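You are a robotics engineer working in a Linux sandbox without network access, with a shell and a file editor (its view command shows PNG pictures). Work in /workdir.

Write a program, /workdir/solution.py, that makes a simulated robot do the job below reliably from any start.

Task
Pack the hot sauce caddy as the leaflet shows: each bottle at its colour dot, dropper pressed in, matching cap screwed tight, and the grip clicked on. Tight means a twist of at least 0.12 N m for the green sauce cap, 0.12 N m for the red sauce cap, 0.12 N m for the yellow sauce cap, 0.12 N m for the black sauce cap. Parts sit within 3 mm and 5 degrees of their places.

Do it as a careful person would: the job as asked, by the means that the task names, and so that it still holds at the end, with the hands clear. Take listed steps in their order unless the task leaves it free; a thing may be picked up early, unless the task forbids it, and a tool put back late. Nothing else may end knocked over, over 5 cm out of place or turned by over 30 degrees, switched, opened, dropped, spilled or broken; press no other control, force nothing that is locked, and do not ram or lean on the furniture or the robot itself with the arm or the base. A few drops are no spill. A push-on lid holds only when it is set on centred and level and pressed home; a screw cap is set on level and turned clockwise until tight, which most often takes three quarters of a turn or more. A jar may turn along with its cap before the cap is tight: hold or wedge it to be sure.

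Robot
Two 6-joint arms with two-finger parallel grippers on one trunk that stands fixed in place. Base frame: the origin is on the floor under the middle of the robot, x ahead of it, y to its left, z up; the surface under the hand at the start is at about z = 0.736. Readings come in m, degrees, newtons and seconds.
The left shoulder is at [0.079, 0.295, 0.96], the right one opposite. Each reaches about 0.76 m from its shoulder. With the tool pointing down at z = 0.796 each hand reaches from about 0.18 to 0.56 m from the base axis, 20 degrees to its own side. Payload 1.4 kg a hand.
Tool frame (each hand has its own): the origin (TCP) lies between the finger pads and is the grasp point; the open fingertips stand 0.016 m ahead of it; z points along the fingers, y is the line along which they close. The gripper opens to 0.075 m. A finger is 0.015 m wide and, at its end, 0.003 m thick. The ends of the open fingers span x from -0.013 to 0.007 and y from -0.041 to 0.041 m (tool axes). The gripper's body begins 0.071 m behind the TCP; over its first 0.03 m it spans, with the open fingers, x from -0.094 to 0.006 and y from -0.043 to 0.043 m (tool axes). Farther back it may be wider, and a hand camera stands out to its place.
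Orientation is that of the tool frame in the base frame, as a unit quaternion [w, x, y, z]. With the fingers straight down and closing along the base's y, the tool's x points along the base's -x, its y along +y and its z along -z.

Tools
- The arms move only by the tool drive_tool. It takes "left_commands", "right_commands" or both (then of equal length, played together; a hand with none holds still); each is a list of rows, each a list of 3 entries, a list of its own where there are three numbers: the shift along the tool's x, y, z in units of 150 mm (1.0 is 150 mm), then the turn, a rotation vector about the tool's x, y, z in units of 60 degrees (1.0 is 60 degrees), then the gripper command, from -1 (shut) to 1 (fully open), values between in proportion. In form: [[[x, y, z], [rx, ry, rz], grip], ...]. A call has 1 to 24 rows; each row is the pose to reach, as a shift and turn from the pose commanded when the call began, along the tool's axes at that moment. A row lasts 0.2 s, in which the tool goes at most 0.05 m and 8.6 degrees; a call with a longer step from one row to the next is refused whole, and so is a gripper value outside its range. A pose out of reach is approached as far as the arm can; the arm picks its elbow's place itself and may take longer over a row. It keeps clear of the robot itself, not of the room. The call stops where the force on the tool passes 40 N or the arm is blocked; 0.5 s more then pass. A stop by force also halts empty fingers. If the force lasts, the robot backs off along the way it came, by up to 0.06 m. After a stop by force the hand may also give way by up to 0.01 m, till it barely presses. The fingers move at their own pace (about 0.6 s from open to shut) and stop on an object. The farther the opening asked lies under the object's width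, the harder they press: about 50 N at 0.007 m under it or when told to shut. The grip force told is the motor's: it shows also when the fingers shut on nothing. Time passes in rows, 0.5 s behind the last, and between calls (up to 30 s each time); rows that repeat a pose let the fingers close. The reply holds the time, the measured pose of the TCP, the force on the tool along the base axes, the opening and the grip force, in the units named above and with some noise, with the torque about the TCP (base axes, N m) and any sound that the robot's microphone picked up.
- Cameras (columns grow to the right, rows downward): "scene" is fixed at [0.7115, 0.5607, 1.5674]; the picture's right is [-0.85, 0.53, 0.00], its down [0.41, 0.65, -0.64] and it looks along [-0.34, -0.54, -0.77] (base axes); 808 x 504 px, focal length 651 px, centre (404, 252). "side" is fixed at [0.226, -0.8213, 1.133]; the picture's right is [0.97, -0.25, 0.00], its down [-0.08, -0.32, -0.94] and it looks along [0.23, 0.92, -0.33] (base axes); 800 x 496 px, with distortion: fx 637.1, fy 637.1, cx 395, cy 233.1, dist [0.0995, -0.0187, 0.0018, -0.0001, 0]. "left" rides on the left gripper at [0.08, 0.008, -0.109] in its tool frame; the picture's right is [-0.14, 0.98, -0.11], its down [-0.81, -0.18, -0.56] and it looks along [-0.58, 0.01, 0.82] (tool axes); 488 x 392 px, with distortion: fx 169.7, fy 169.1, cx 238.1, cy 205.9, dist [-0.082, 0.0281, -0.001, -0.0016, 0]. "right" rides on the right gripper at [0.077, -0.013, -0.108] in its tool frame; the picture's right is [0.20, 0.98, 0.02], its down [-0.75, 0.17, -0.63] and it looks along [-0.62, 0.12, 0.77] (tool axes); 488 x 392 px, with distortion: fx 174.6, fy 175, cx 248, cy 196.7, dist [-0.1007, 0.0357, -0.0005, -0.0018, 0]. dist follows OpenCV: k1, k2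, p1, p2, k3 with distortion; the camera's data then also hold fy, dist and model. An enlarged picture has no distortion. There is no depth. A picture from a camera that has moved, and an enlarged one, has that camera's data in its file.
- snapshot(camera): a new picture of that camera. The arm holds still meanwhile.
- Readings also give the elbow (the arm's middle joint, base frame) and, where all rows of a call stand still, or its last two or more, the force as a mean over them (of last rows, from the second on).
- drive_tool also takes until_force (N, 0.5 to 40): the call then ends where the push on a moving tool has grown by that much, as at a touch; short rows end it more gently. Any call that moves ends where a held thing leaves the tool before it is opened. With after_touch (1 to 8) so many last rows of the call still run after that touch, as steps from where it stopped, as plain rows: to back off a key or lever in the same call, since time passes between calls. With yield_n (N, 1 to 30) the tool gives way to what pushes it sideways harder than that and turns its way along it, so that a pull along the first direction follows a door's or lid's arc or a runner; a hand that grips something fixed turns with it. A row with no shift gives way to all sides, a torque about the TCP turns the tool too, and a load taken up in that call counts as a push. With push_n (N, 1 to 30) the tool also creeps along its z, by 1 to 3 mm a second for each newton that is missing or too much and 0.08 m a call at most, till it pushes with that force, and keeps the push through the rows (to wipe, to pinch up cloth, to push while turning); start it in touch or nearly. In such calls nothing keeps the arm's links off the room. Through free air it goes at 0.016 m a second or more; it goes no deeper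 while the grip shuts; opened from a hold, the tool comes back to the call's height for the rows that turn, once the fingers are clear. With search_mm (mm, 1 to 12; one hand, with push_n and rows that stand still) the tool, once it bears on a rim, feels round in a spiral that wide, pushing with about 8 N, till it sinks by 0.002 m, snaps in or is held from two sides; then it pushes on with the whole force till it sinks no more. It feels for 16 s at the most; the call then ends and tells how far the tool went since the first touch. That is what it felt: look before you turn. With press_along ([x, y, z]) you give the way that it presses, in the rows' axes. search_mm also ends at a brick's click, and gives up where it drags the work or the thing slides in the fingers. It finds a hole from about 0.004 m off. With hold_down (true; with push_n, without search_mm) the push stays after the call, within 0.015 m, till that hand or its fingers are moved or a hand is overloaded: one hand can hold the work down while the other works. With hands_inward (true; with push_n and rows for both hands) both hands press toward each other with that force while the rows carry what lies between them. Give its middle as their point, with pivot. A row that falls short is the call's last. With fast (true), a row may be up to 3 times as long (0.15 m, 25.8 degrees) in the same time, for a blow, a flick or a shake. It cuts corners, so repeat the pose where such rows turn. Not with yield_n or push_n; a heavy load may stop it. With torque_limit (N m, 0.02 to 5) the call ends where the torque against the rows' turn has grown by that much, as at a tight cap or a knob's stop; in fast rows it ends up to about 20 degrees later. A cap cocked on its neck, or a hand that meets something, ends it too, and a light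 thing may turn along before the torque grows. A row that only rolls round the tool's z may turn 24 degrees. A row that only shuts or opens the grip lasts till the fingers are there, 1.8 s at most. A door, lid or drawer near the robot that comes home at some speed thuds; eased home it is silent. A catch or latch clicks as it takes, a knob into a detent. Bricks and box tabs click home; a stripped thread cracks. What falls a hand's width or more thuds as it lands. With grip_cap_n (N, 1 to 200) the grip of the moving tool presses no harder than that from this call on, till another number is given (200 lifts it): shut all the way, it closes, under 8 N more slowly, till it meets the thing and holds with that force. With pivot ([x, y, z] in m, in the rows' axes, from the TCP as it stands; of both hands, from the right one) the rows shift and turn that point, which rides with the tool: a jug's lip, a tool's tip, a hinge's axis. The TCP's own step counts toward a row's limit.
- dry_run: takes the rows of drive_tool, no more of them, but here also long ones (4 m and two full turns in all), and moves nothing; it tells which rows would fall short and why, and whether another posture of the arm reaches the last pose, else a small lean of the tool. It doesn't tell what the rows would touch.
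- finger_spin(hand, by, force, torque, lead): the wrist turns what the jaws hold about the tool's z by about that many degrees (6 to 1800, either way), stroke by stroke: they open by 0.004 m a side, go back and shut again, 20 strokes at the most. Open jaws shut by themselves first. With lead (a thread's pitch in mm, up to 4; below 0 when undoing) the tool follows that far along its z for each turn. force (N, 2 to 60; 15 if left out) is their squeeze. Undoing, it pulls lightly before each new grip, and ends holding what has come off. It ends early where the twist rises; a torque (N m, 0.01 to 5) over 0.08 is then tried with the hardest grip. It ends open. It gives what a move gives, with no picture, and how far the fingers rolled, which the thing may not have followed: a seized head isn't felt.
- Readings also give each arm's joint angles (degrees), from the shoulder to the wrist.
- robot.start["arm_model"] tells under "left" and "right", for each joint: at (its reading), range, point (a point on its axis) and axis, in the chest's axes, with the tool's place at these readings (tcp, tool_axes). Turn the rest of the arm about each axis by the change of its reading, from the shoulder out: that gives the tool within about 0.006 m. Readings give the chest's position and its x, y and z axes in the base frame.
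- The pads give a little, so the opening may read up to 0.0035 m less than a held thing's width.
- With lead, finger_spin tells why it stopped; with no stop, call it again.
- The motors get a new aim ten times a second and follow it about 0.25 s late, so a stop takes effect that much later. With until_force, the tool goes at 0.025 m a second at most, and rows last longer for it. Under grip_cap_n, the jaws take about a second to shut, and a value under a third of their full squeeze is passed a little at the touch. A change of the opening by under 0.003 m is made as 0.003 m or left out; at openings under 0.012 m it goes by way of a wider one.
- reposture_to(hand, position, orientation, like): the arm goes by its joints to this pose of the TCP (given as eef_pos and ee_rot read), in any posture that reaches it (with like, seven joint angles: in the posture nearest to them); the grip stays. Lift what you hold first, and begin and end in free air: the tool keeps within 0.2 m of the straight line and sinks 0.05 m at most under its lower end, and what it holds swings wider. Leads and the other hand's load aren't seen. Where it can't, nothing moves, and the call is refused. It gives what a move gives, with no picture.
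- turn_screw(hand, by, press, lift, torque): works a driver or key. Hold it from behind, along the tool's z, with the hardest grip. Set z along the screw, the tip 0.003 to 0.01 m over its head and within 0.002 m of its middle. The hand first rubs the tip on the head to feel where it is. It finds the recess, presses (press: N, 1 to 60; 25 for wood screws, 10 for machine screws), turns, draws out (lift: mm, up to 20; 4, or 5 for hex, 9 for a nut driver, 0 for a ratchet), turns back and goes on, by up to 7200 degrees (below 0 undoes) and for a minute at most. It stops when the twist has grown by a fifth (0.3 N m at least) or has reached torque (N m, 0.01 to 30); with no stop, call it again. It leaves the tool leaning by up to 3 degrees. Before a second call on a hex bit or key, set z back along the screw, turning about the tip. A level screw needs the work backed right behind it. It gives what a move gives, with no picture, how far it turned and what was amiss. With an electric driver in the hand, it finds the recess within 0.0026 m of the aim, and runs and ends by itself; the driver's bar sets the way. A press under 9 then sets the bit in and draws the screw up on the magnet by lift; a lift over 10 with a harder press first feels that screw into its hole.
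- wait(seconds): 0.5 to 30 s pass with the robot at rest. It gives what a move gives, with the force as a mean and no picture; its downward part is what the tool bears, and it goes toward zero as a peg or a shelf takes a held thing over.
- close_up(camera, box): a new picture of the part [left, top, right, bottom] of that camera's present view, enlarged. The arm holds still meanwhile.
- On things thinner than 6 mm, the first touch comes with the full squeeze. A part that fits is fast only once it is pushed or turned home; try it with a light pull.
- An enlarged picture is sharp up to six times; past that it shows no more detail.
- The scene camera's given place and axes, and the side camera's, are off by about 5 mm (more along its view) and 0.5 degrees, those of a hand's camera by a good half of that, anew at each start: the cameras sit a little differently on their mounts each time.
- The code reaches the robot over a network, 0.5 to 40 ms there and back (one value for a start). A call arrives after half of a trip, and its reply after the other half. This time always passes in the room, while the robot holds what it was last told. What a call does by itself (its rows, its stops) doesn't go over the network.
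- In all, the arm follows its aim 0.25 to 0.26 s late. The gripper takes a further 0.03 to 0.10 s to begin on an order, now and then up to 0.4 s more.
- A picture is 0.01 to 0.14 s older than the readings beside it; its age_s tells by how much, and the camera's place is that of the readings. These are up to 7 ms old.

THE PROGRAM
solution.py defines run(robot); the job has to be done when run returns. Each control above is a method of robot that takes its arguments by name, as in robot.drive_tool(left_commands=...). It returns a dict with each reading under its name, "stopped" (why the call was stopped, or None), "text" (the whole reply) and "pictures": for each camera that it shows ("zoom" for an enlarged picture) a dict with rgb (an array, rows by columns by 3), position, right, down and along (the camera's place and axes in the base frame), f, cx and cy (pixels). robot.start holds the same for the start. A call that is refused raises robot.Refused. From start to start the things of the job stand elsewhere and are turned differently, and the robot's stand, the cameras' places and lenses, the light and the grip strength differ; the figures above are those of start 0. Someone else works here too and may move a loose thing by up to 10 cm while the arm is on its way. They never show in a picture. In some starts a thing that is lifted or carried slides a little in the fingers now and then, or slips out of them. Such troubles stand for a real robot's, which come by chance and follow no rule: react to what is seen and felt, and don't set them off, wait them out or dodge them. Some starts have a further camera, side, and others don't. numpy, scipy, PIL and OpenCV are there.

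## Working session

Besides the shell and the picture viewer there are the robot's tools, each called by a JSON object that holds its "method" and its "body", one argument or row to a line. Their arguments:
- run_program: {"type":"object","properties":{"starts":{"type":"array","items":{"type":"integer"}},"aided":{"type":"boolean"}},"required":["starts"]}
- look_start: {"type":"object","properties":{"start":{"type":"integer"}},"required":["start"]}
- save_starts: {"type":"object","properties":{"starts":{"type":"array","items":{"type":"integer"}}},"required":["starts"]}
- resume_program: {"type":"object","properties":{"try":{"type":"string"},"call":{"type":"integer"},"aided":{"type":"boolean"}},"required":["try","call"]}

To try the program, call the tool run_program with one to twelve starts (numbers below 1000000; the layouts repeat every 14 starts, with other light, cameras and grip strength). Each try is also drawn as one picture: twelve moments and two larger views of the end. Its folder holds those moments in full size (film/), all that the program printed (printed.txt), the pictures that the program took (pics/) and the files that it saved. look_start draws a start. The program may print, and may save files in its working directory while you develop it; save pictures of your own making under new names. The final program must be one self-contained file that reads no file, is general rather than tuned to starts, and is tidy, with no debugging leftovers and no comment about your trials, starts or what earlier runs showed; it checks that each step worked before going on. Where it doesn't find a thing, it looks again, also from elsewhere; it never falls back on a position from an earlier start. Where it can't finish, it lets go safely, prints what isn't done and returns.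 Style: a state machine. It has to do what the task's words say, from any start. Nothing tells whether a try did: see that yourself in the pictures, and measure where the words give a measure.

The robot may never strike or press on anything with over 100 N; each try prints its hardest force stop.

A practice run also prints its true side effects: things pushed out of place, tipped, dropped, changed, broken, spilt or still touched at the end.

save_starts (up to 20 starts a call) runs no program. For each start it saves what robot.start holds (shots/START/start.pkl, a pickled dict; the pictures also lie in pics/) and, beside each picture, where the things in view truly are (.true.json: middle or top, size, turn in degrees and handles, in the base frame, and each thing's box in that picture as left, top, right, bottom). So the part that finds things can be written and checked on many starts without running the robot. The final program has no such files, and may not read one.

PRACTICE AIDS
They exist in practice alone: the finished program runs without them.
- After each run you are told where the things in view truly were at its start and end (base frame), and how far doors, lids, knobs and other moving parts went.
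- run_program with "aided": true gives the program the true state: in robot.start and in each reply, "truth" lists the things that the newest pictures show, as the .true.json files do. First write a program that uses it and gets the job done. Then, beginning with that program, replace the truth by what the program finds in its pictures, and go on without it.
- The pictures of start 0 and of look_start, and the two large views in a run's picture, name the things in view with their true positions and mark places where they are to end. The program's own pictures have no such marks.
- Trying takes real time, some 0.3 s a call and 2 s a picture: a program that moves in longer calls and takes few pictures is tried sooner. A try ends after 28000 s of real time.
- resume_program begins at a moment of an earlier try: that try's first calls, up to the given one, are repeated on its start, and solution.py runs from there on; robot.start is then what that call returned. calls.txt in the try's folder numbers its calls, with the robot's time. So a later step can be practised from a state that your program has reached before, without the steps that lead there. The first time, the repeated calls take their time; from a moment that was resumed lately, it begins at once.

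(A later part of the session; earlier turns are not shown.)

```bash
cd /workdir && cat src/50_station.py
```

```text
# ---------------------------------------------------------------- the robot and what it knows of the table

GOOD_FIT = 0.64


class Station:
    """The arms, the cameras and the estimate of where everything is."""

    def __init__(self, robot):
        self.robot, self.estimator = robot, Estimator()
        self.arms = [Arm(self, side) for side in ("left", "right")]
        self.cameras = {arm.side: Camera(robot, arm.side, arm.mount) for arm in self.arms}
        for name, picture in robot.start["pictures"].items():
            if name not in self.cameras:
                frame = Frame(self.estimator, None, camera_pose(picture), spread(7, 7, 0.5, 0.5))
                self.cameras[name] = Camera(robot, name, frame)
        self.table = Frame(self.estimator, None, pose(p=(0, 0, 0.738)), spread(0, 9, 0, 0))
        self.trunk = Body(trunk_shape(), Frame(self.estimator))
        self.parts, self.sounds, self.spots, self.mishaps = [], [], [], []
        self.caddy = self.add(CADDY)
        self.bottles = [self.add(BOTTLE, colour, self.caddy) for colour in COLOURS]
        self.tall, self.low = self.add(TALL_DIVIDER, base=self.caddy), self.add(LOW_DIVIDER, base=self.caddy)
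        self.grip = self.add(GRIP, base=self.tall)
        self.caps = [self.add(CAP, bottle.colour, bottle) for bottle in self.bottles]
        self.boards, self.leaflet = [self.add(PARTS_BOARD), self.add(BOARD)], self.add(LEAFLET)
        self.droppers = [self.add(DROPPER, base=bottle) for bottle in self.bottles]

    def add(self, kind, colour=None, base=None):
        self.parts.append(Part(kind, Frame(self.estimator, self.table), colour, base))
        return self.parts[-1]

    @property
    def scale(self):
        return self.estimator.scale

    @property
    def level(self):
        return self.table.world()[2, 3]

    def call(self, control, **arguments):
        reply = getattr(self.robot, control)(**arguments)
        for arm in self.arms:
            arm.read(reply)
        self.sounds += [str(reply["heard"])] if reply.get("heard") else []
        return reply

    def partner(self, arm):
        return self.arms[arm is self.arms[0]]

    def fixed_cameras(self):
        return [camera for camera in self.cameras.values() if not camera.frame.parent]

    def workspace(self, step):
        """A grid on the part of the table that the hands can reach."""
        return corners(np.arange(0.23, 0.75 + step / 2, step), np.arange(-0.58, 0.65 + step / 2, step), (self.level,))

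    def known(self):
        return [part for part in self.parts if part.known]

    def blockers(self):
        return self.known() + [body for arm in self.arms for body in (*arm.fingers, arm.palm, arm.wrist, arm)]

    def attach(self, part, parent, sigma, T=None):
        """From now on the part moves with a parent frame."""
        part.frame.place(parent, inv(parent.world()) @ (part.pose if T is None else T), sigma)

    def fit(self, body, views, coarse, blockers):
        """Pulls the estimate being tried to the edges in the views; gives their traces."""
        stages = [(2 * coarse + 3, (1.5 * coarse + 1, coarse + 0.5))] if coarse else []
        for reach, widths in stages + [(4, (1.8, 1.3, 1.3))]:
            traces = [t for t in (Trace(view, body, blockers) for view in views) if len(t.ids) >= 16]
            for trace in traces:
                trace.search(reach)
            for width in widths if traces else ():
                self.estimator.solve(*map(sum, zip(*(trace.equations(width) for trace in traces))))
        return traces

    def match(self, body, view, blockers):
        """The merit of the best fit of a body in one view, and the state that it leads to."""
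        estimator, best = self.estimator, (0, None)
        trace = Trace(view, body, blockers)
        for guess, coarse in [(estimator.kept, 1)] + trace.guesses() if len(trace.ids) >= 16 else ():
            estimator.x = guess
            for fitted in self.fit(body, [view], coarse, blockers):
                merit = fitted.merit - 0.003 * estimator.surprise
                if merit > best[0]:
                    best = merit, estimator.outcome()
        estimator.x = estimator.kept
        return best

    def consensus(self, body, views, blockers):
        """The worth of a body's best fit to several views together, the views that agree, and the estimate."""
        traces = [t for t in (Trace(view, body, blockers) for view in views) if len(t.ids) >= 24 and t.share > 0.22]
        views = [t.view for t in sorted(traces, key=lambda t: -t.share)]
        estimator, start, best = self.estimator, self.estimator.state(), (0, [], None)
        for lead in range(len(views)):
            merits, agreeing = [], []
            for view in views[lead:] + views[:lead]:
                merit, state = self.match(body, view, blockers)
                merits.append(merit)
                if merit >= GOOD_FIT:
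                    estimator.restore(state)
                    agreeing.append(view)
                elif not agreeing:
                    break
            worth = np.maximum(np.subtract(merits, 0.5), 0).sum()
            if agreeing and worth > best[0]:
                best = worth, agreeing, estimator.x
            estimator.restore(start)
            if min(merits) > GOOD_FIT + 0.1:
                break
        return best

    def locate(self, body, views, least=1, others=(), blockers=None, standard=0.0):
        """Fits a body to the views that bear it out, if there are enough, and tells how many do.

        Unless it fits very well, other poses are tried for it too, and taken if they fit clearly better.
        """
        blockers, estimator, frame = self.blockers() if blockers is None else blockers, self.estimator, body.frame
        worth, agreeing, x = self.consensus(body, views, blockers)
        if len(others) and (len(agreeing) < 2 or worth < 0.39 * len(agreeing)):
            kept, worth = frame.T, 1.12 * worth
            for T in others:
                frame.T = inv(frame.parent.world()) @ T
                rival = self.consensus(body, views, blockers)
                if rival[0] > worth:
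                    debug("  rival %.2f > %.2f" % (rival[0], worth))  # DEV
                    kept, (worth, agreeing, x) = frame.T, rival
            frame.T = kept
        first = [t for t in (Trace(view, body, blockers) for view in views) if len(t.ids) >= 24 and t.share > 0.22]  # DEV
        traces = []
        if len(agreeing) >= least:
            estimator.x = x
            traces = self.fit(body, agreeing, 0, blockers)
            traces = traces if sum(trace.merit - standard for trace in traces) > 0 else []
        debug_fit(self, body, first, traces)  # DEV
        estimator.restore(estimator.outcome() if traces else estimator.state())
        estimator.commit()
        return len(traces)

    def hidden(self, points, eye, body=None, grow=0.0):
        """Whether something that is known, other than a body, lies between each point and the eye."""
        return np.any([other.hides(points, eye, grow) for other in self.blockers() if other is not body], 0)

    def colours(self, points, views, body=None):
        """The colours that the views show at the points."""
        found = [np.zeros((0, 3))]
        for view in views:
            pixels = view.project(points)[0]
            x, y = pixels[view.inside(pixels) & ~self.hidden(points, view.eye, body)].round().astype(int).T
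            found.append(view.rgb[y, x])
        return np.vstack(found)

    def doubt(self, body, camera):
        """The standard deviation of a body's place as a camera would see it."""
        M = body.frame.twist() - camera.frame.twist()
        M = M[:3] - cross_matrix(body.centre) @ M[3:]
        M = cross_matrix(unit(body.centre - camera.frame.world()[:3, 3])) @ M
        return np.sqrt(np.linalg.eigvalsh(M @ self.estimator.P @ M.T)[-1])

    def photograph(self, body, taken, cameras=None):
        """Close views of a body from every camera that can see it; views already taken are used again."""
        outline = apply(body.sized, body.shape.vertices)
        points = apply(body.sized, body.kind.cloud[::len(body.kind.cloud) // 40 + 1])
        views = []
        for camera in cameras or self.cameras.values():
            eye, pad = camera.frame.world()[:3, 3], 3 * self.doubt(body, camera) + 6 * MM
            box = camera.box_around(outline, pad)
            if box is None or self.hidden(points, eye, body).mean() > 0.85:
                continue
            wanted = camera.f * camera.size[0] / (box[2] - box[0])
            fitting = [view for view in taken if view.frame is camera.frame and view.f > 0.7 * wanted
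                       and view.inside(view.project(outline)[0], pad * view.f / norm(body.centre - eye)).all()]
            views.append(fitting[0] if fitting else camera.shoot(box))
        taken += views
        return views

    def look(self, *bodies):
        """Locates bodies near where they are thought to be; tells for each how many cameras saw it."""
        taken = []
        return [self.locate(body, self.photograph(body, taken), others=self.slips(body)) for body in bodies]

    def slips(self, part):
        """The poses to which a part may have slid if it is held."""
        if part.frame.parent not in self.arms:
            return []
        pinch = part.frame.parent.world() @ pose(p=PAD)
        turns = np.array([-22, -13, -6, 6, 13, 22] if not part.kind.small else [-14, 14]) * DEG
        return [*(pinch @ pose(rot(1, turns)) @ inv(pinch) @ part.pose), shifted(part.pose, -7 * MM * UP)]

    def calibrate_mount(self, arm):
        """Finds where a hand's camera truly sits from how it sees the fingers."""
        camera = self.cameras[arm.side]
        outline = Body(fingers_outline(arm.gap / MM), arm)
        view = camera.shoot(camera.box_around(apply(outline.pose, outline.shape.points), 0.012))
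        return self.locate(outline, [view], blockers=())
```

```bash
cd /workdir && cat src/60_plan.py
```

```text
# ---------------------------------------------------------------- planning

ROOMY, TAKING_GAP, LEAVING_GAP, RETURN_GAP = 0.03, 0.016, 0.008, 0.006
STROKE_STEP, RELEASE_COST = 5 * DEG, 40
BEST_REACH = 0.39  # how far ahead both hands have the most freedom at the height of the caps


def lifted(tools, height):
    """Tool poses moved as nearly upward as goes without moving along the line of closing."""
    closing = tools[..., :3, 1]
    return shifted(tools, height * unit(UP - closing * closing[..., 2:]))


def longest_run(flags):
    """The indices of the longest unbroken run of true flags in a ring."""
    breaks = np.flatnonzero(~np.r_[False, flags, flags, False])
    k = np.diff(breaks).argmax()
    return np.arange(breaks[k], breaks[k + 1] - 1) % len(flags)


class Planner:
    """Chooses grasps and paths that the arms can reach and that touch nothing."""

    def __init__(self, station, without=None):
        self.station, self.without = station, without

    def obstacles(self, arm, ignore=()):
        """The trunk and all that is known but for some parts, the arm's load, and what sits on them."""
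        spared = [arm.held, self.without, *ignore]
        return [self.station.trunk] + [part for part in self.station.known() if not part.rides_on(spared)]

    def clearance(self, points, obstacles, pads=0.0, table=True):
        """For each set of points, the least room between them and the table or an obstacle."""
        room = np.minimum(points[..., 2] - self.station.level * table, 2 * ROOMY)
        for body in obstacles:
            sized = body.sized
            box = apply(sized, body.shape.vertices)
            low, high = box.min(0) - 1.4 * ROOMY, box.max(0) + 1.4 * ROOMY
            near = np.nonzero((points[..., 1] > low[1]) & (points[..., 1] < high[1]) & (points[..., 2] < high[2]))
            inside = ((points[near] > low) & (points[near] < high)).all(-1)
            near = tuple(index[inside] for index in near)
            for first in range(0, inside.sum(), 20000):
                some = tuple(index[first:first + 20000] for index in near)
                room[some] = np.minimum(room[some], body.shape.distance(apply(inv(sized), points[some])))
        return np.minimum((room - pads).min(-1), ROOMY)

    def rate(self, arm, tools, opening, obstacles, lift, most=60):
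        """The cost of having the hand at each pose and raising it from there.

        It is infinite where the hand can't be, and for all but the likeliest poses of each row.
        """
        q = arm.rough_solve(np.stack([tools, lifted(tools, lift)]))
        slack, (_, _, elbow, _, yaw, roll) = arm.slack(q), np.moveaxis(q[0], -1, 0)
        cost = np.tensordot((1.5, 0.7), 0.012 / (np.maximum(slack, 0) + 0.012), 1)
        cost += 4 * np.maximum(1.1 - elbow, 0) ** 2 + 0.3 * (yaw - np.pi / 2) ** 2 + 0.25 * (yaw - np.pi / 2) ** 6
        cost += 0.08 * roll ** 2
        for T in self.station.mishaps:
            cost += 2 * np.exp(-np.sum(((tools - T) / [0.6, 0.6, 0.6, 0.05]) ** 2, (-1, -2)))
        cost[slack.min(0) < 0] = np.inf
        cost[cost.argsort().argsort() >= most] = np.inf
        able = np.isfinite(cost)
        points = arm.hand_cloud(q[:, able], opening)
        pads = np.interp(norm(points[0, :1] - tools[able][:1, None, :3, 3]), (0.02, 0.07), (0, 4 * MM))
        room = self.clearance(points, obstacles, pads).min(0)
        cost[able] += np.where(room > 0, 0.006 / (np.abs(room) + 0.002), np.inf)
        return cost

    def holds(self, arm, part, grasp, poses, gap, lift):
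        """For each pose of a part, the cost of the best way to have a grasp on it, and the tool in the part's axes."""
        holds = part.kind.turns @ grasp.tool(part.scale)
        tools, opening = np.asarray(poses)[:, None] @ holds, min(grasp.width * part.scale + gap, WIDEST)
        cost = self.rate(arm, tools, opening, self.obstacles(arm, [part]), lift, 60 // len(poses) + 2)
        lever = np.cross((part.kind.cloud.mean(0) - grasp.point) @ grasp.R, [0, 1, 0])
        cost += (part.kind.weight * tools[..., 2, :3] @ lever / 0.05) ** 2
        return cost.min(1), holds[cost.argmin(1)]

    def transfer(self, part, goals, rise, drop, penalties=0, grasps=None):
        """The arm and grasp that take a part from where it is to the best of some goals, and the cost."""
        best = SimpleNamespace(cost=np.inf)
        for grasp, arm in itertools.product(sorted(grasps or part.kind.grasps, key=lambda g: g.cost), self.station.arms):
            if grasp.cost + np.min(penalties) >= best.cost:
                break
            (taking,), (hold,) = self.holds(arm, part, grasp, [part.pose], TAKING_GAP, rise)
            if grasp.cost + taking < best.cost:
                cost = grasp.cost + taking + self.holds(arm, part, grasp, goals, LEAVING_GAP, drop)[0] + penalties
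                if cost.min() < best.cost:
                    best = SimpleNamespace(cost=cost.min(), arm=arm, hold=hold, width=grasp.width * part.scale,
                                           rise=rise, goal=goals[cost.argmin()])
        return best

    def delivery(self, part):
        """The transfer of a part straight to its seat."""
        rise, drop = (2 * MM, 0.01) if part.entered else (part.kind.rise, part.depth + 0.004)
        capped = any(cap.base is part and cap.tight for cap in self.station.caps)
        goals = shifted(part.seat, part.releases[:, None] * UP)
        return self.transfer(part, goals, rise, drop, RELEASE_COST * part.releases, CAPPED_GRASPS if capped else None)

    def room_for(self, part, poses, others):
        """How far a part would be from the other things at each pose."""
        others = [other for other in others if other is not part]
        return np.concatenate([self.clearance(apply(some, part.kind.cloud * part.scale), others, table=False)
                               for some in np.array_split(poses, len(poses) // 250 + 1)])

    def overhang(self, spots):
        """How far spots lie outside the area that the things on the table span."""
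        things = [apply(part.sized, part.shape.vertices) for part in self.station.known() if part.kind is not LEAFLET]
        hull = ConvexHull(np.vstack(things)[:, :2]).equations
        return (spots[:, :2] @ hull[:, :2].T + hull[:, 2]).max(1)

    def berthing(self):
        """The transfer of the caddy to a free place on the table where both hands can work on it."""
        station = self.station
        x, y, yaw = corners(np.arange(-4, 7) / 100, np.arange(-24, 25) / 200, np.arange(-24, 25, 6) * DEG).T
        poses = pose(rot(2, yaw), np.column_stack([x + BEST_REACH, y, 0 * x + station.level]))
        cost = (x / 0.03) ** 2 + (y / 0.08) ** 2 + (yaw / (14 * DEG)) ** 2
        cost += (np.maximum(self.overhang(poses[:, :3, 3]) + 0.03, 0) / 0.01) ** 2
        cost += np.interp(self.room_for(station.caddy, poses, station.known()), (0, 0.004, 0.012, 0.03), (50, 5, 1, 0))
        chosen = np.argsort(cost)[:30]
        return self.transfer(station.caddy, poses[chosen], 0.018, 0.015, cost[chosen])

    def stops(self, part, shun=()):
        """Poses in which a part can be put aside, upright or as it lies, well away from some parts.

        They are on the bare table or where it or something else has stood.
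        """
        station, known, R = self.station, self.station.known(), part.pose[:3, :3]
        turns = list(rot(2, np.arange(1 if part.kind.round else 4) * np.pi / 4))
        turns += list(rot(2, np.arange(12) * np.pi / 6) @ R) if R[2, 2] < 0.8 else []
        resting = np.array([part.kind.resting(turn, part.scale, part.kind.cloud.mean(0)) for turn in turns])
        bare, former = station.workspace(0.035), station.spots + [part.spot()] * (part.frame.parent is station.table)
        stops = []
        for spots, others in ((bare[self.overhang(bare) < -0.02], known), (former, [p for p in known if p.kind.grasps])):
            poses = shifted(resting, np.reshape(spots, (-1, 1, 3))).reshape(-1, 4, 4)
            stops += [T for T in poses[self.room_for(part, poses, others) > 0.012]
                      if all(norm((T[:3, 3] - other.centre)[:2]) > 0.125 for other in shun)]
        return np.array(sorted(stops, key=lambda T: abs(T[0, 3] - BEST_REACH) + 0.1 * tilt_of(T))[:60])

    def staging(self, part, shun=()):
        """The transfer of a part to a free spot from which it gets to its seat in one or two more."""
        station, stops = self.station, self.stops(part, shun)
        if not len(stops):
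            return SimpleNamespace(cost=np.inf)
        costs = np.array([self.holds(arm, part, grasp, [*stops, part.seat], TAKING_GAP, 0.025)[0] + grasp.cost / 2
                          for grasp, arm in itertools.product(part.kind.grasps, station.arms)])
        hops = (costs[:, :-1, None] + costs[:, None]).min(0) + 2
        return self.transfer(part, stops, part.kind.rise, 0.015,
                             np.minimum(hops[:, -1], (hops[:, :-1] + hops[:, -1]).min(1)))

    def strokes(self, arm, cap, ignore):
        """For each grasp on a cap: tool poses clockwise round the origin, the hand's points on the cap when it is
        screwed down, and at which of the poses the hand is free."""
        turns = pose(rot(2, np.arange(0, -2 * np.pi, -STROKE_STEP)))
        places = apply(cap.base.sized, np.outer((SCREWED_DOWN, cap.fitting.height + 3), UP * MM))
        for grasp in CAP_GRASPS:
            tools = turns @ grasp.tool(cap.scale)
            q = arm.rough_solve(shifted(tools, places[:, None]))
            points, free = arm.hand_cloud(q[0], grasp.width * cap.scale + RETURN_GAP), arm.slack(q).min(0) > 0
            free[free] = self.clearance(points[free], self.obstacles(arm, ignore)) > MM
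            yield grasp, tools, points, free

    def screwing(self, cap):
        """How one hand holds a bottle and the other turns its cap, and the cost."""
        best, bottle = SimpleNamespace(cost=np.inf), cap.base
        width, tops = SHOULDER_GRASPS[0].width * bottle.scale, [part for part in self.station.parts if part.base is bottle]
        holds = np.array([pose(rot(2, np.arange(72) * 5 * DEG)) @ grasp.tool(bottle.scale) for grasp in SHOULDER_GRASPS])
        for turner, holder in itertools.permutations(self.station.arms):
            costs = self.rate(holder, bottle.pose @ holds, width + TAKING_GAP, self.obstacles(holder, [bottle]), 0.04, 12)
            strokes = list(self.strokes(turner, cap, tops)) if np.isfinite(costs).any() else ()
            for holding, hold in zip(costs[np.isfinite(costs)], holds[np.isfinite(costs)]):
                hand = holder.hand_at(holder.rough_solve(bottle.pose @ hold), width)
                for grasp, tools, points, free in strokes:
                    cost, free = holding + 14 * (grasp.slant - 0.24) ** 2, free.copy()
                    if cost + 40 / np.clip(free.sum() - 1, 1, 18) < best.cost:
                        free[free] = self.clearance(points[free], hand) > 5 * MM
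                        run = longest_run(free)[:19]
                        if len(run) > 4 and cost + 40 / (len(run) - 1) < best.cost:
                            best = SimpleNamespace(cost=cost + 40 / (len(run) - 1), arm=holder, hold=hold, width=width,
                                                   turner=turner, stroke=tools[run])
        return best

    def vantage(self, arm, points, not_near=()):
        """Joints that keep an arm aside and out of the fixed cameras' sight, with its own camera on the points."""
        station, camera = self.station, self.station.cameras[arm.side]
        x, y, z, yaw, slant, roll = np.random.default_rng(0).uniform(
            (0.2, 0.3, 0.25, -0.8, 0, -0.5), (0.4, 0.53, 0.4, 1.2, 0.9, 1.6), (2500, 6)).T
        q = arm.joints_for(pose(rot(2, yaw * arm.sign) @ DOWN @ rot(1, -slant) @ rot(2, -roll * arm.sign),
                                np.column_stack([x, -y * arm.sign, z + station.level])))
        q = q[(arm.slack(q) > 2 * DEG) & (q[:, 1] > -18 * DEG) & (np.abs(arm.spine(q)[..., 1]).min(1) > 0.29)]
        mount = arm.mount.local()
        in_tool = apply(inv(arm.predict(q)), points)
        local = apply(inv(mount), in_tool)
        pixels = camera.pixels(local)
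        seen = ((pixels > 15) & (pixels < camera.size - 15)).all(-1)
        for body in (*arm.fingers, arm.palm):
            eye, *ends = apply(inv(body.offset), np.vstack([mount[:3, 3], in_tool[seen]]))
            seen[seen] = ~body.shape.hides(np.array(ends), eye, 8 * MM)
        worth = (seen * np.minimum(0.4 / norm(local), 1) ** 2).mean(1)
        for fixed in station.fixed_cameras():
            eye = fixed.frame.world()[:3, 3]
            spine = arm.spine(q) - eye
            aside = np.sum(spine ** 2, -1)[..., None] - (spine @ unit(points - eye).T) ** 2
            worth -= (aside < 0.075 ** 2).any(1).mean(1)
        for eye in not_near:
            worth -= np.exp(-(norm(apply(arm.predict(q), [mount[:3, 3]])[:, 0] - eye) / 0.09) ** 2)
        return q[worth.argmax()]

    def raised(self, arm, q, height, nearer=0.0):
        """Joints that hold the hand higher, and nearer if asked or where the arm's reach ends."""
        T = lifted(arm.predict(q), height)
        inward = unit((arm.base - T[:3, 3]) * [1, 1, 0])
        options = arm.rough_solve(shifted(T, np.arange(nearer, 0.25, 0.005)[:, None] * inward))
        within_reach = arm.elbow(options) > min(arm.elbow(q), arm.LOW[2] + arm.SPARE[2])
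        return np.clip(options[np.argmax(within_reach)], arm.LOW + DEG, arm.HIGH - DEG)

    def route(self, arm, goal):
        """Joint waypoints to a goal along which the hand and its load keep clear of everything."""
        other = self.station.partner(arm)
        obstacles = self.obstacles(arm) + other.hand_at(other.q, other.gap)
        ends = np.array([arm.q, goal])
        at_ends = arm.cloud(ends)
        room_at_ends = self.clearance(at_ends, obstacles)
        detours = list(itertools.product((0.03, 0.06, 0.1, 0.15, 0.21), (0, 0.035)))
        starts, stops = ([q] + [self.raised(arm, q, *detour) for detour in detours] for q in ends)
        over = [None, *(np.r_[ends[:, 0].mean(), np.array(q) * DEG, ends[:, 4:].mean(0)]
                        for q in ((0, 80, 80), (-15, 85, 75)))]
        checked = {}

        def shortfall(a, b):
            key = a.tobytes(), b.tobytes()
            if key not in checked:
                along = arm.cloud(np.linspace(a, b, int(arm.sweep(a, b) / 0.015) + 2))
                away = norm(along[:, None] - at_ends).min(-1)
                needed = np.minimum((room_at_ends - 2 * MM + 0.15 * away).min(1), 0.022)
                checked[key] = max((needed - self.clearance(along, obstacles)).max(), 0)
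            return checked[key]

        options = [[q for q in (arm.q, a, middle, b, goal) if q is not None]
                   for middle in over for a in starts for b in stops]
        options.sort(key=lambda way: sum(arm.sweep(a, b) for a, b in zip(way, way[1:])))
        best = np.inf, None
        for way in options:
            legs = sorted(zip(way, way[1:]), key=lambda leg: arm.sweep(*leg))
            if all(shortfall(*leg) < best[0] - MM for leg in legs):
                best = max(shortfall(*leg) for leg in legs), way
        debug("route", arm.side, "short %.1f" % (best[0] / MM), room_at_ends / MM, len(checked))  # DEV
        if best[0] > 0.016:
            raise Trouble(f"the {arm.side} arm has no free way")
        return [b for a, b in zip(best[1], best[1][1:]) if arm.sweep(a, b) > 1e-4]
```

```bash
cd /workdir && cat src/70_skills.py
```

```text
# ---------------------------------------------------------------- moving, taking and setting down

IN_HAND = np.array([1.5 * MM, 0.4 * MM, 1.5 * MM, 0.7 * DEG, 2.5 * DEG, 0.7 * DEG])
TIGHT = 0.22  # N m; well over what is asked, as the reading is rough


class Worker:
    """The skills that all steps share. One arm works while the other stands aside and watches."""

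    def __init__(self, station):
        self.station, self.planner, self.arm, self.turn = station, Planner(station), None, np.eye(4)

    # moving

    def travel(self, arm, goal, pace=0.034):
        if arm.lost_aim:
            arm.regain_aim()
        path = [arm.q]
        for q in self.planner.route(arm, goal):
            share = np.linspace(0, 1, int(arm.sweep(path[-1], q) / pace) + 3)[1:, None]
            path += list(path[-1] + (q - path[-1]) * (share - np.sin(2 * np.pi * share) / 10))
        arm.follow(path)

    def stand_aside(self, arm):
        points = apply(self.station.caddy.pose, corners((-0.07, 0, 0.07), (-0.07, 0, 0.07), (0.05, 0.12, 0.19)))
        self.travel(arm, self.planner.vantage(arm, points))

    def engage(self, arm):
        if self.arm is not arm:
            self.stand_aside(self.station.partner(arm))
        self.arm = arm

    def glide(self, T, pace=0.012, **options):
        """Moves the tool straight to a pose."""
        arm, start = self.arm, self.arm.world()
        turn, shift = to_rotvec(T[:3, :3] @ start[:3, :3].T), T[:3, 3] - start[:3, 3]
        shares = np.linspace(0, 1, int(max(norm(shift), 0.15 * norm(turn)) / pace) + 2)[1:]
        arm.follow([arm.solve(pose(to_matrix(turn * s) @ start[:3, :3], start[:3, 3] + shift * s)) for s in shares],
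                   **options)

    def set_fingers(self, opening, force=200):
        self.arm.opening = min(opening, WIDEST)
        self.arm.send([self.arm.q + self.arm.lead(self.arm.q, 0) + self.arm.push] * 5, grip_cap_n=force)

    def let_go(self, rise=0.045):
        """Stops pressing, opens the fingers a little and raises the hand."""
        arm = self.arm
        arm.follow([arm.q] * 2, rest=0)
        arm.held = None
        self.set_fingers(max(arm.opening, arm.gap + LEAVING_GAP + 2 * MM) if arm.opening < arm.gap else arm.opening)
        self.glide(lifted(arm.world(), 0.02), 0.007)
        arm.follow(np.linspace(arm.q, self.planner.raised(arm, arm.q, rise - 0.02), 3)[1:])

    # seeing

    def sight(self, part, looseness=1.0):
        """Locates a part that may have shifted a little, also by what is fitted to it; tells whether it is there."""
        station = self.station
        play = IN_HAND if part.frame.parent in station.arms else part.play
        tops = [top for top in station.caps + station.droppers if top.base is part and top.fitted][:1]
        for times in (looseness, 3):
            part.frame.loosen(play * times)
            if any(station.look(*tops, part)):
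                return True
        return False

    def require(self, *parts, looseness=1.0):
        for part in parts:
            if not self.sight(part, looseness):
                raise Trouble(f"the {part} isn't where it was")

    # taking

    def grasp(self, part, plan):
        """Brings the open hand over a part, makes sure that the part is still there, and shuts the fingers on it."""
        self.engage(plan.arm)
        arm = self.arm
        arm.opening = min(plan.width + TAKING_GAP, WIDEST)
        self.travel(arm, self.planner.raised(arm, arm.solve(part.pose @ plan.hold), 0.045))
        self.require(part)
        target = part.pose @ plan.hold
        self.glide(lifted(target, 0.025), 0.008, free=True)
        self.glide(target, 0.006, free=True)
        miss = arm.settle(target, 0.9 * MM, tries=6)
        if miss > 4 * MM:
            raise Trouble(f"the hand doesn't get to the {part}")
        self.set_fingers(0)
        debug("grasp", versus(self.station, part), "miss %.1f gap %.1f of %.1f" % (miss / MM, arm.gap / MM, plan.width / MM))  # DEV
        if not -4.5 * MM < arm.gap - plan.width < 3 * MM:
            raise Trouble(f"the fingers missed the {part}")

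    def lift(self, part, plan, rise):
        """Lifts a part that the fingers have centred between them."""
        arm = self.arm
        T = inv(arm.world()) @ part.pose
        pinch, across = apply(plan.hold, [PAD])[0], unit(plan.hold[:3, 1] * [1, 1, 0])
        pinch -= across * (across @ pinch) * (part.kind is not CADDY)
        R = swing(T[:3, :3] @ across, [0, 1, 0]) @ T[:3, :3]
        T = pose(R, apply(T, [pinch])[0] * [1, 0, 1] - R @ pinch)
        self.station.attach(part, arm, IN_HAND, arm.world() @ T)
        arm.held, arm.width, part.entered = part, arm.gap, False
        if rise:
            self.glide(lifted(arm.world(), rise), 0.006)
        self.require(part, looseness=0)
        debug("held", versus(self.station, part), to_rotvec(part.frame.T[:3, :3] @ R.T) / DEG, (part.frame.T - T)[:3, 3] / MM)  # DEV

    def take(self, part, plan):
        if not np.isfinite(plan.cost):
            raise Trouble(f"no hand can move the {part}")
        self.grasp(part, plan)
        if part.kind in (CADDY, BOTTLE, CAP) and not part.entered:
            self.station.spots.append(part.spot())
        self.lift(part, plan, plan.rise)

    # setting down

    def tool_for(self, goal):
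        """The tool pose that puts the held part at a pose."""
        return goal @ inv(self.arm.held.frame.local())

    def best_turn(self, goals, drop, penalties=0):
        """Which of some goals, and which turn of the held part about its axis, suits the arm best."""
        arm, turns = self.arm, self.arm.held.kind.turns
        cost = self.planner.rate(arm, self.tool_for(np.reshape(goals, (-1, 1, 4, 4)) @ turns), arm.gap + LEAVING_GAP,
                                 self.planner.obstacles(arm), drop, 60 // (len(goals) + 1) + 3)
        if not np.isfinite(cost).any():
            raise Trouble(f"the {arm.held} can't be set down as it is held")
        best = (cost.min(1) + penalties).argmin()
        return best, turns[cost[best].argmin()]

    def put_down(self, goal):
        """Sets the held part down on the table or on a board."""
        station, arm, part = self.station, self.arm, self.arm.held
        goal = inv(station.table.world()) @ goal @ self.best_turn([goal], 0.012)[1]
        self.travel(arm, arm.solve(self.tool_for(shifted(station.table.world() @ goal, 0.018 * UP))))
        self.sight(part)
        goal = station.table.world() @ goal
        self.glide(self.tool_for(shifted(goal, 5 * MM * UP)), 0.005, free=True)
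        arm.settle(self.tool_for(shifted(goal, 5 * MM * UP)), 1.5 * MM, self.foot(), tries=4)
        self.glide(self.tool_for(shifted(goal, -2 * MM * UP)), 0.003)
        station.attach(part, station.table, spread(2, 0, 0, 2) if part.kind in GROUNDED else spread(2, 1, 1, 2), goal)
        self.let_go()
        self.require(part)
        debug("put down", versus(station, part))  # DEV

    def put_aside(self):
        """Puts the held part on the free spot that suits the arm best."""
        stops = self.planner.stops(self.arm.held)
        self.put_down(stops[self.best_turn(stops, 0.012)[0]])

    def foot(self):
        """Points round the lower end of the held part, in the tool's axes."""
        part = self.arm.held
        x, y, _ = part.shape.vertices.max(0) * part.scale
        return apply(part.frame.local(), corners((-x, x), (-y, y), (0,)))

    def over_seat(self, height, aside=(0, 0, 0)):
        """The tool pose that has the held part over its seat."""
        return self.tool_for(self.arm.held.seat @ pose(p=aside + height * UP) @ self.turn)

    def swing_down(self, depth):
        return np.eye(6)[1] * depth / self.arm.levers(self.arm.q, self.foot().mean(0))[1]

    def poise(self, entry, tries=12):
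        """Holds the part just off a tool pose, so that the shoulder alone can swing it down there."""
        arm, foot = self.arm, self.foot()
        q = arm.rough_solve(entry)
        above = arm.predict(q - self.swing_down(2.5 * MM))
        way = unit((apply(above, foot) - apply(arm.predict(q), foot)).mean(0))
        return arm.settle(above, arm.held.fitting.play * MM, foot, 0.8 * way, tries)

    def line_up(self):
        """Holds the part over its seat, by sight."""
        arm, part = self.arm, self.arm.held
        self.travel(arm, self.planner.raised(arm, arm.solve(self.over_seat(part.depth)), 0.018))
        for attempt in range(4):
            self.require(part.base, part, looseness=1 / (1 + 4 * attempt))
            miss = self.poise(self.over_seat(part.depth), 0)
            debug("line_up", "%.2f" % (miss / MM), versus(self.station, part), "||", versus(self.station, part.base))  # DEV
            if miss < 2 * part.fitting.play * MM:
                break
            if not attempt:
                self.glide(self.over_seat(part.depth + 0.009), 0.004, free=True)
            self.poise(self.over_seat(part.depth))

    def peck(self, tries=8):
        """Dips the held part at the opening of its seat, a little elsewhere each time, until it goes in."""
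        arm, part = self.arm, self.arm.held
        for attempt in range(tries):
            aside = part.fitting.play * MM * np.sqrt(max(attempt - 1, 0)) * rot(2, 2.4 * attempt)[:, 0]
            if self.poise(self.over_seat(part.depth, aside)) > 2.5 * MM:
                continue
            for _ in range(2):
                over = part.misfit().above - part.depth
                arm.follow(np.linspace(arm.q, arm.q + self.swing_down(over + 4.5 * MM), 4)[1:])
                debug("peck", attempt, offset(part), "of %.1f" % (part.depth / MM), arm.force)  # DEV
                misfit = part.misfit()
                if misfit.above < part.depth - min(2.5 * MM, 0.35 * part.depth) and misfit.aside < 5 * MM:
                    return
            arm.follow([arm.q - self.swing_down(3.5 * MM)])
        raise Trouble(f"the {part} doesn't enter its seat")

    def press(self, part, most):
        """Presses down on a part; on one that clicks home, harder and harder till it does."""
        arm, clicks = self.arm, part.fitting.clicks
        for force in np.linspace(0, most, most // 3 + 1)[1:] if clicks else [most]:
            arm.follow([arm.q] * 3, arm.exerting(arm.q, -force * UP, part.centre))
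            debug("press %d" % force, offset(part), arm.force, self.station.sounds)  # DEV
            if clicks and any("snap" in sound or "click" in sound for sound in self.station.sounds):
                part.clicked = True
                return

    def insert(self):
        """Puts the held part into its seat and lets go."""
        arm, part = self.arm, self.arm.held
        releases = part.releases
        if part.in_seat():
            best, self.turn = 0, pose(rot(2, heading((inv(part.seat) @ part.pose)[:3, 0])))
        else:
            best, self.turn = self.best_turn(shifted(part.seat, releases[:, None] * UP), part.depth, RELEASE_COST * releases)
            self.line_up()
            self.peck()
        self.station.sounds.clear()
        if part.kind is BOTTLE:
            self.glide(self.over_seat(2.5 * MM), 0.004)
            self.require(part.base, part, looseness=0.5)
            arm.settle(self.over_seat(2.5 * MM), 0.7 * MM, self.foot(), tries=6)
        if not part.fitting.clicks:
            self.glide(self.over_seat(releases[best]), 0.004)
        if not part.fitting.clicks and not best:
            self.glide(self.over_seat(-2 * MM), 0.004)
        if part.fitting.force and not best:
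            self.press(part, part.fitting.force)
        debug("down", offset(part), arm.force)  # DEV
        if part.misfit().above > releases[best] + 0.012:
            raise Trouble(f"the {part} is stuck on its way in")
        self.station.attach(part, part.base.frame, spread(1, 1.5 + 3 * best, 1, 1), shifted(part.pose, -releases[best] * UP))
        part.entered = True
        self.let_go()
        self.require(part.base, part)
        debug("inserted", offset(part), versus(self.station, part), "||", versus(self.station, part.base))  # DEV

    def push_home(self, part):
        """Presses a part that stands in its seat with the tips of the shut fingers."""
        touches = from_above(0, 0, part.kind.height / MM, 0, slants=SLANTS[SLANTS >= 0])
        plan = self.planner.transfer(part, [part.pose], 0.02, 0, grasps=touches)
        if not np.isfinite(plan.cost):
            raise Trouble(f"no hand can press the {part}")
        self.engage(plan.arm)
        arm = self.arm
        arm.opening = 0
        self.travel(arm, self.planner.raised(arm, arm.solve(part.pose @ plan.hold), 0.02))
        self.require(part.base, part)
        self.glide(shifted(part.pose @ plan.hold, 3 * MM * UP), 0.005, free=True)
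        arm.settle(shifted(part.pose @ plan.hold, 3 * MM * UP), 0.6 * MM)
        self.station.sounds.clear()
        self.glide(shifted(part.pose @ plan.hold, -MM * UP), 0.003)
        self.press(part, 33)
        self.let_go()
        part.frame.loosen(spread(0.3, 2, 1, 0))
        self.require(part.base, part)

    # screwing

    def twist(self):
        """The torque about the upright that the tool meets."""
        return np.mean([self.station.call("wait", seconds=0.5)[self.arm.side + "_ft_torque"][2] for _ in range(3)])

    def screw(self, cap, plan):
        """Turns a cap stroke by stroke, with a grip that slips before the thread can strip, till it is tight."""
        station, arm, force = self.station, plan.turner, 20
        self.arm, arm.opening = arm, CAP_GRASPS[0].width * cap.scale + RETURN_GAP
        opening, stroke = arm.opening, shifted(plan.stroke, cap.pose[:3, 3])
        self.travel(arm, self.planner.raised(arm, arm.solve(stroke[0]), 0.035))
        self.require(cap.base, looseness=0.5)
        stroke = shifted(plan.stroke, cap.pose[:3, 3])
        arm.settle(lifted(stroke[0], 0.02), MM, tries=4)
        self.glide(stroke[0], 0.006, free=True)
        arm.settle(stroke[0], 0.8 * MM, tries=4)
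        arm.follow([arm.solve(T) for T in stroke])
        idle = self.twist()
        for _ in range(int(1500 * DEG / STROKE_STEP / (len(stroke) - 1))):
            arm.follow([arm.solve(T) for T in stroke[::-1]], free=True)
            cap.frame.loosen(spread(0.1, 0.8, 0.1, 0))
            cap.base.frame.loosen(spread(0.7, 0, 0.2, 0))
            station.look(cap)
            stroke = shifted(plan.stroke, cap.pose[:3, 3])
            down = cap.misfit().above < (SCREWED_DOWN + 1.5 - cap.place[2]) * MM * cap.scale
            force += 4 * down
            arm.settle(stroke[0], 0.6 * MM, tries=4)
            self.set_fingers(0, force)
            path = [arm.solve(T) for T in stroke]
            arm.follow(path, [arm.exerting(q, -8 * UP, cap.centre) for q in path])
            twist = arm.torque[2] - idle
            twist = self.twist() - idle if twist > 0.7 * TIGHT else twist
            debug("stroke", offset(cap), "force %d twist %.2f idle %.2f gap %.1f" % (force, twist, idle, arm.gap / MM), arm.force, versus(station, cap).split("|")[-1], versus(station, cap.base).split("|")[-1])  # DEV
            arm.follow([arm.q] * 2, rest=0)
            self.set_fingers(opening)
            if down and twist > TIGHT:
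                cap.tight, cap.place[2] = True, SCREWED_DOWN
                break
        self.let_go()
        self.stand_aside(arm)
```

```bash
cd /workdir && cat src/80_job.py
```

```text
# ---------------------------------------------------------------- the job

class State(Enum):
    SURVEY = auto()
    CADDY = auto()
    DOTS = auto()
    DIVIDERS = auto()
    BOTTLES = auto()
    DROPPERS = auto()
    CAPS = auto()
    TIGHTEN = auto()
    GRIP = auto()
    INSPECT = auto()
    RECOVER = auto()
    GIVE_UP = auto()
    DONE = auto()


class Job:
    """The state machine. Each state does one piece of work, checks it, and names the next state."""

    TRIES, TROUBLES = 7, 20

    def __init__(self, robot):
        self.robot, self.station = robot, Station(robot)
        self.worker = Worker(self.station)
        self.planner = self.worker.planner
        self.tries, self.troubles, self.eyes = Counter(), 0, []
        self.berth, self.votes = None, np.zeros((len(CELLS), len(COLOURS)))

    def run(self, state=State.SURVEY):
        while state is not State.DONE:
            checkpoint(self, state)  # DEV
            try:
                state = getattr(self, state.name.lower())()
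            except (Trouble, self.robot.Refused) as trouble:
                print(f"{state.name}: {trouble}")
                debug("TROUBLE", state.name, trouble)  # DEV
                self.troubles += 1
                if state is State.GIVE_UP:
                    break
                state = State.RECOVER if self.troubles < self.TROUBLES else State.GIVE_UP
        print("Not done: " + ", ".join(self.undone()) if self.undone() else "The caddy is packed.")

    def undone(self):
        return [f"{part} (not tight)" if part.fitted else str(part) for part in self.station.parts
                if part.base and not (part.tight if part.kind is CAP else part.fitted)]

    def survey(self):
        """Looks over the table from a new vantage, checks what is known and searches for what isn't."""
        station, worker, first = self.station, self.worker, not self.eyes
        for arm in station.arms:
            arm.opening = arm.opening if arm.held else 0.04
            worker.travel(arm, self.planner.vantage(arm, station.workspace(0.1), self.eyes[-6:]))
            self.eyes.append(arm.mount.world()[:3, 3])
            if first:
                station.calibrate_mount(arm)
        worker.arm = None
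        for part in station.known():
            if part.kind.grasps and part.known and not (part.base and part.fitted) and part.frame.parent not in station.arms:
                self.check_on(part)
        missing = [part for part in station.parts if not part.found]
        if any(part.kind.grasps for part in missing):
            search = Search(station)
            for part in missing:
                search.find(part)
                debug("found" if part.found else "MISSING", versus(station, part))  # DEV
        again = first and not all(part.found for part in station.parts if part.kind.grasps)
        return State.SURVEY if again else State.CADDY

    def check_on(self, part):
        """Looks for a loose part at and near its last place, and notes if it is gone."""
        station = self.station
        if not self.worker.sight(part):
            part.frame.loosen(spread(5, 4, 0.25 / part.radius, 0.3 / part.radius) * (part.kind not in GROUNDED))
            part.found = station.locate(part, station.photograph(part, []), least=2) > 0
        if part is station.caddy and not part.found and not station.low.entered:
            part.fitted = False
        if part.entered and not (part.found and part.in_seat()):
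            part.entered = False
            station.attach(part, station.table, spread(1, 1, 2, 2))

    def caddy(self):
        """Brings the caddy to where both hands can work on it."""
        caddy, worker = self.station.caddy, self.worker
        if not caddy.found:
            raise Trouble("the caddy isn't in sight")
        if not caddy.fitted:
            if caddy.frame.parent is self.station.table:
                self.berth = self.planner.berthing()
                debug("berth %.1f" % self.berth.cost, self.berth.goal[:3, 3] / MM, heading(self.berth.goal[:3, 0]) / DEG) if np.isfinite(self.berth.cost) else 0  # DEV
                worker.take(caddy, self.berth)
            worker.engage(self.berth.arm)
            worker.put_down(self.berth.goal)
            caddy.fitted, worker.arm = True, None
        return State.DOTS

    def dots(self):
        """Reads the colour dots on the caddy's floor and walls, and so gives each bottle its place."""
        station, caddy = self.station, self.station.caddy
        if any(bottle.place[:2].any() for bottle in station.bottles):
            return State.DIVIDERS
        views = station.photograph(caddy, [])
        for votes, cell in zip(self.votes, CELLS):
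            colours = station.colours(apply(caddy.sized, DOTS * (*cell, 1)), views)
            votes += np.bincount(np.argmax([likeness(colours, colour) for colour in COLOURS], 0), minlength=len(COLOURS))
        orders = sorted((self.votes[order, range(len(order))].sum(), order)
                        for order in itertools.permutations(range(len(CELLS))))
        debug("dots", self.votes.tolist(), orders[-2:])  # DEV
        if orders[-1][0] - orders[-2][0] < 8:
            raise Trouble("the colour dots can't be told apart")
        for bottle, k in zip(station.bottles, orders[-1][1]):
            bottle.place[:2] = np.multiply(CELLS[k], (DOT_X, DOT_Y))
        return State.DIVIDERS

    def dividers(self):
        return State.DIVIDERS if self.fit_next([self.station.low, self.station.tall]) else State.BOTTLES

    def bottles(self):
        return State.BOTTLES if self.fit_next(self.easiest_first(self.station.bottles)) else State.DROPPERS

    def droppers(self):
        return State.DROPPERS if self.fit_next(self.easiest_first(self.station.droppers)) else State.CAPS

    def caps(self):
        if any(cap.fitted and not cap.tight for cap in self.station.caps):
            return State.TIGHTEN
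        return State.CAPS if self.fit_next(self.easiest_first(self.station.caps)) else State.GRIP

    def tighten(self):
        """One hand holds a bottle while the other screws its cap tight."""
        worker, cap = self.worker, next(cap for cap in self.station.caps if cap.fitted and not cap.tight)
        self.count_try(cap)
        bottle, plan = cap.base, self.planner.screwing(cap)
        if not np.isfinite(plan.cost):
            raise Trouble(f"the hands can't get at the {cap}")
        debug("screwing", cap, plan.turner.side, "cost %.1f slant %.0f stroke %d" % (plan.cost, 180 - tilt_of(plan.stroke[0]) / DEG, 5 * len(plan.stroke) - 5))  # DEV
        worker.grasp(bottle, plan)
        worker.screw(cap, plan)
        worker.arm = plan.arm
        worker.let_go()
        worker.require(bottle.base, bottle)
        self.judge(bottle)
        return State.BOTTLES

    def grip(self):
        return State.GRIP if self.fit_next([self.station.grip]) else State.INSPECT

    def inspect(self):
        """With the hands clear, checks once more what may have shifted."""
        station, worker = self.station, self.worker
        for arm in station.arms:
            worker.stand_aside(arm)
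        worker.sight(station.caddy)
        for part in (station.tall, station.grip, *station.bottles):
            if worker.sight(part):
                self.judge(part)
        return State.DIVIDERS if self.undone() else State.DONE

    def recover(self):
        """Frees the hands, the upper one first, and notes what they have lost."""
        station, worker = self.station, self.worker
        station.call("wait", seconds=1)
        station.mishaps += [worker.arm.world()] if worker.arm else []
        for arm in sorted(station.arms, key=lambda arm: -arm.world()[2, 3]):
            worker.arm, part = arm, arm.held
            if arm.lost_aim:
                arm.regain_aim()
            if part and arm.gap < min(0.5 * arm.width, 3 * MM):
                debug("LOST", part)  # DEV
                station.attach(part, station.table, spread(1, 1, 1, 1))
                part.found, arm.held = False, None
            if not arm.held:
                worker.let_go()
            elif part.base and part.in_seat():
                worker.glide(shifted(arm.world(), (part.depth + 0.008 - part.misfit().above) * UP), 0.005)
            if arm.held and self.tries[part] % 3 == 2:
                worker.put_aside()
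            if station.caddy.found:
                worker.stand_aside(arm)
        return State.SURVEY

    def give_up(self):
        """Lets go safely and takes the hands clear."""
        for arm in sorted(self.station.arms, key=lambda arm: -arm.world()[2, 3]):
            self.worker.arm = arm
            if arm.lost_aim:
                arm.regain_aim()
            self.worker.put_aside() if arm.held else self.worker.let_go()
            self.worker.stand_aside(arm)
        return State.DONE

    # fitting one part

    @staticmethod
    def easiest_first(parts):
        return sorted(parts, key=lambda part: (not isinstance(part.frame.parent, Arm), not part.entered, not part.found,
                                               tilt_of(part.pose) > 10 * DEG, part.centre[0]))

    def count_try(self, part):
        self.tries[part] += 1
        if self.tries[part] > self.TRIES:
            self.troubles = self.TROUBLES
            raise Trouble(f"the {part} has been tried too often")

    def fit_next(self, parts):
        """Has one go at the first of some parts that isn't in its place; tells whether there was one."""
        worker, part = self.worker, next((part for part in parts if not part.fitted), None)
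        if not part:
            return False
        self.count_try(part)
        if not part.found:
            raise Trouble(f"the {part} isn't in sight")
        if part.entered and part.fitting.clicks:
            worker.push_home(part)
        elif self.fetch(part):
            worker.insert()
        self.judge(part)
        return True

    def fetch(self, part):
        """Takes a part so that it can go to its seat, or else makes that easier; tells which."""
        worker, planner = self.worker, self.planner
        for arm in self.station.arms:
            if arm.held:
                worker.engage(arm)
                if arm.held is part:
                    return True
                worker.put_aside()
        direct = planner.delivery(part)
        if direct.cost > 4 and self.make_way(part, direct.cost):
            return False
        plan = direct if direct.cost < 7 or part.entered else min(direct, planner.staging(part), key=lambda p: p.cost)
        debug("fetch", part, "direct %.1f plan %.1f" % (direct.cost, plan.cost), *((plan.arm.side, plan.hold[:3, 3] / MM, "slant %.0f" % (180 - tilt_of(plan.hold) / DEG), "goal", plan.goal[:3, 3] / MM, "%.0f" % (tilt_of(plan.goal) / DEG)) if np.isfinite(plan.cost) else ()))  # DEV
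        worker.take(part, plan)
        if plan is not direct:
            worker.put_down(plan.goal)
        return plan is direct

    def make_way(self, part, cost):
        """Moves a loose neighbour aside if a part is much easier to take without it; tells whether it did."""
        station = self.station
        for other in station.known():
            loose = other.base and not other.entered and other not in (part, station.tall, station.low)
            if loose and norm((other.centre - part.centre)[:2]) < 0.12:
                if Planner(station, without=other).delivery(part).cost < min(cost - 2.5, 7):
                    plan = self.planner.staging(other, shun=(part, station.caddy))
                    debug("make way", other, plan.cost)  # DEV
                    if np.isfinite(plan.cost):
                        self.worker.take(other, plan)
                        self.worker.put_down(plan.goal)
                        return True
        return False

    def judge(self, part):
        """Notes whether a part sits well, and if so, ties it to its seat."""
        misfit, seat = part.misfit(), part.seat
        home = part.clicked or misfit.above < (0.9 if part.fitting.clicks else 2.4) * MM
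        part.entered = part.entered and part.in_seat()
        part.fitted = part.entered and home and misfit.aside < 2.2 * MM and misfit.tilt < 4 * DEG
        debug("judge", part, part.fitted, offset(part))  # DEV
        if part.fitted and part.kind is not TALL_DIVIDER:
            aside = (inv(seat) @ part.pose)[:3, 3] * [1, 1, 0] * (part.kind is BOTTLE)
            self.station.attach(part, part.base.frame, part.play / 3, seat @ pose(p=aside))
        elif not part.entered:
            self.station.attach(part, self.station.table, spread(1, 1, 1, 1))


def run(robot):
    Job(robot).run()
```

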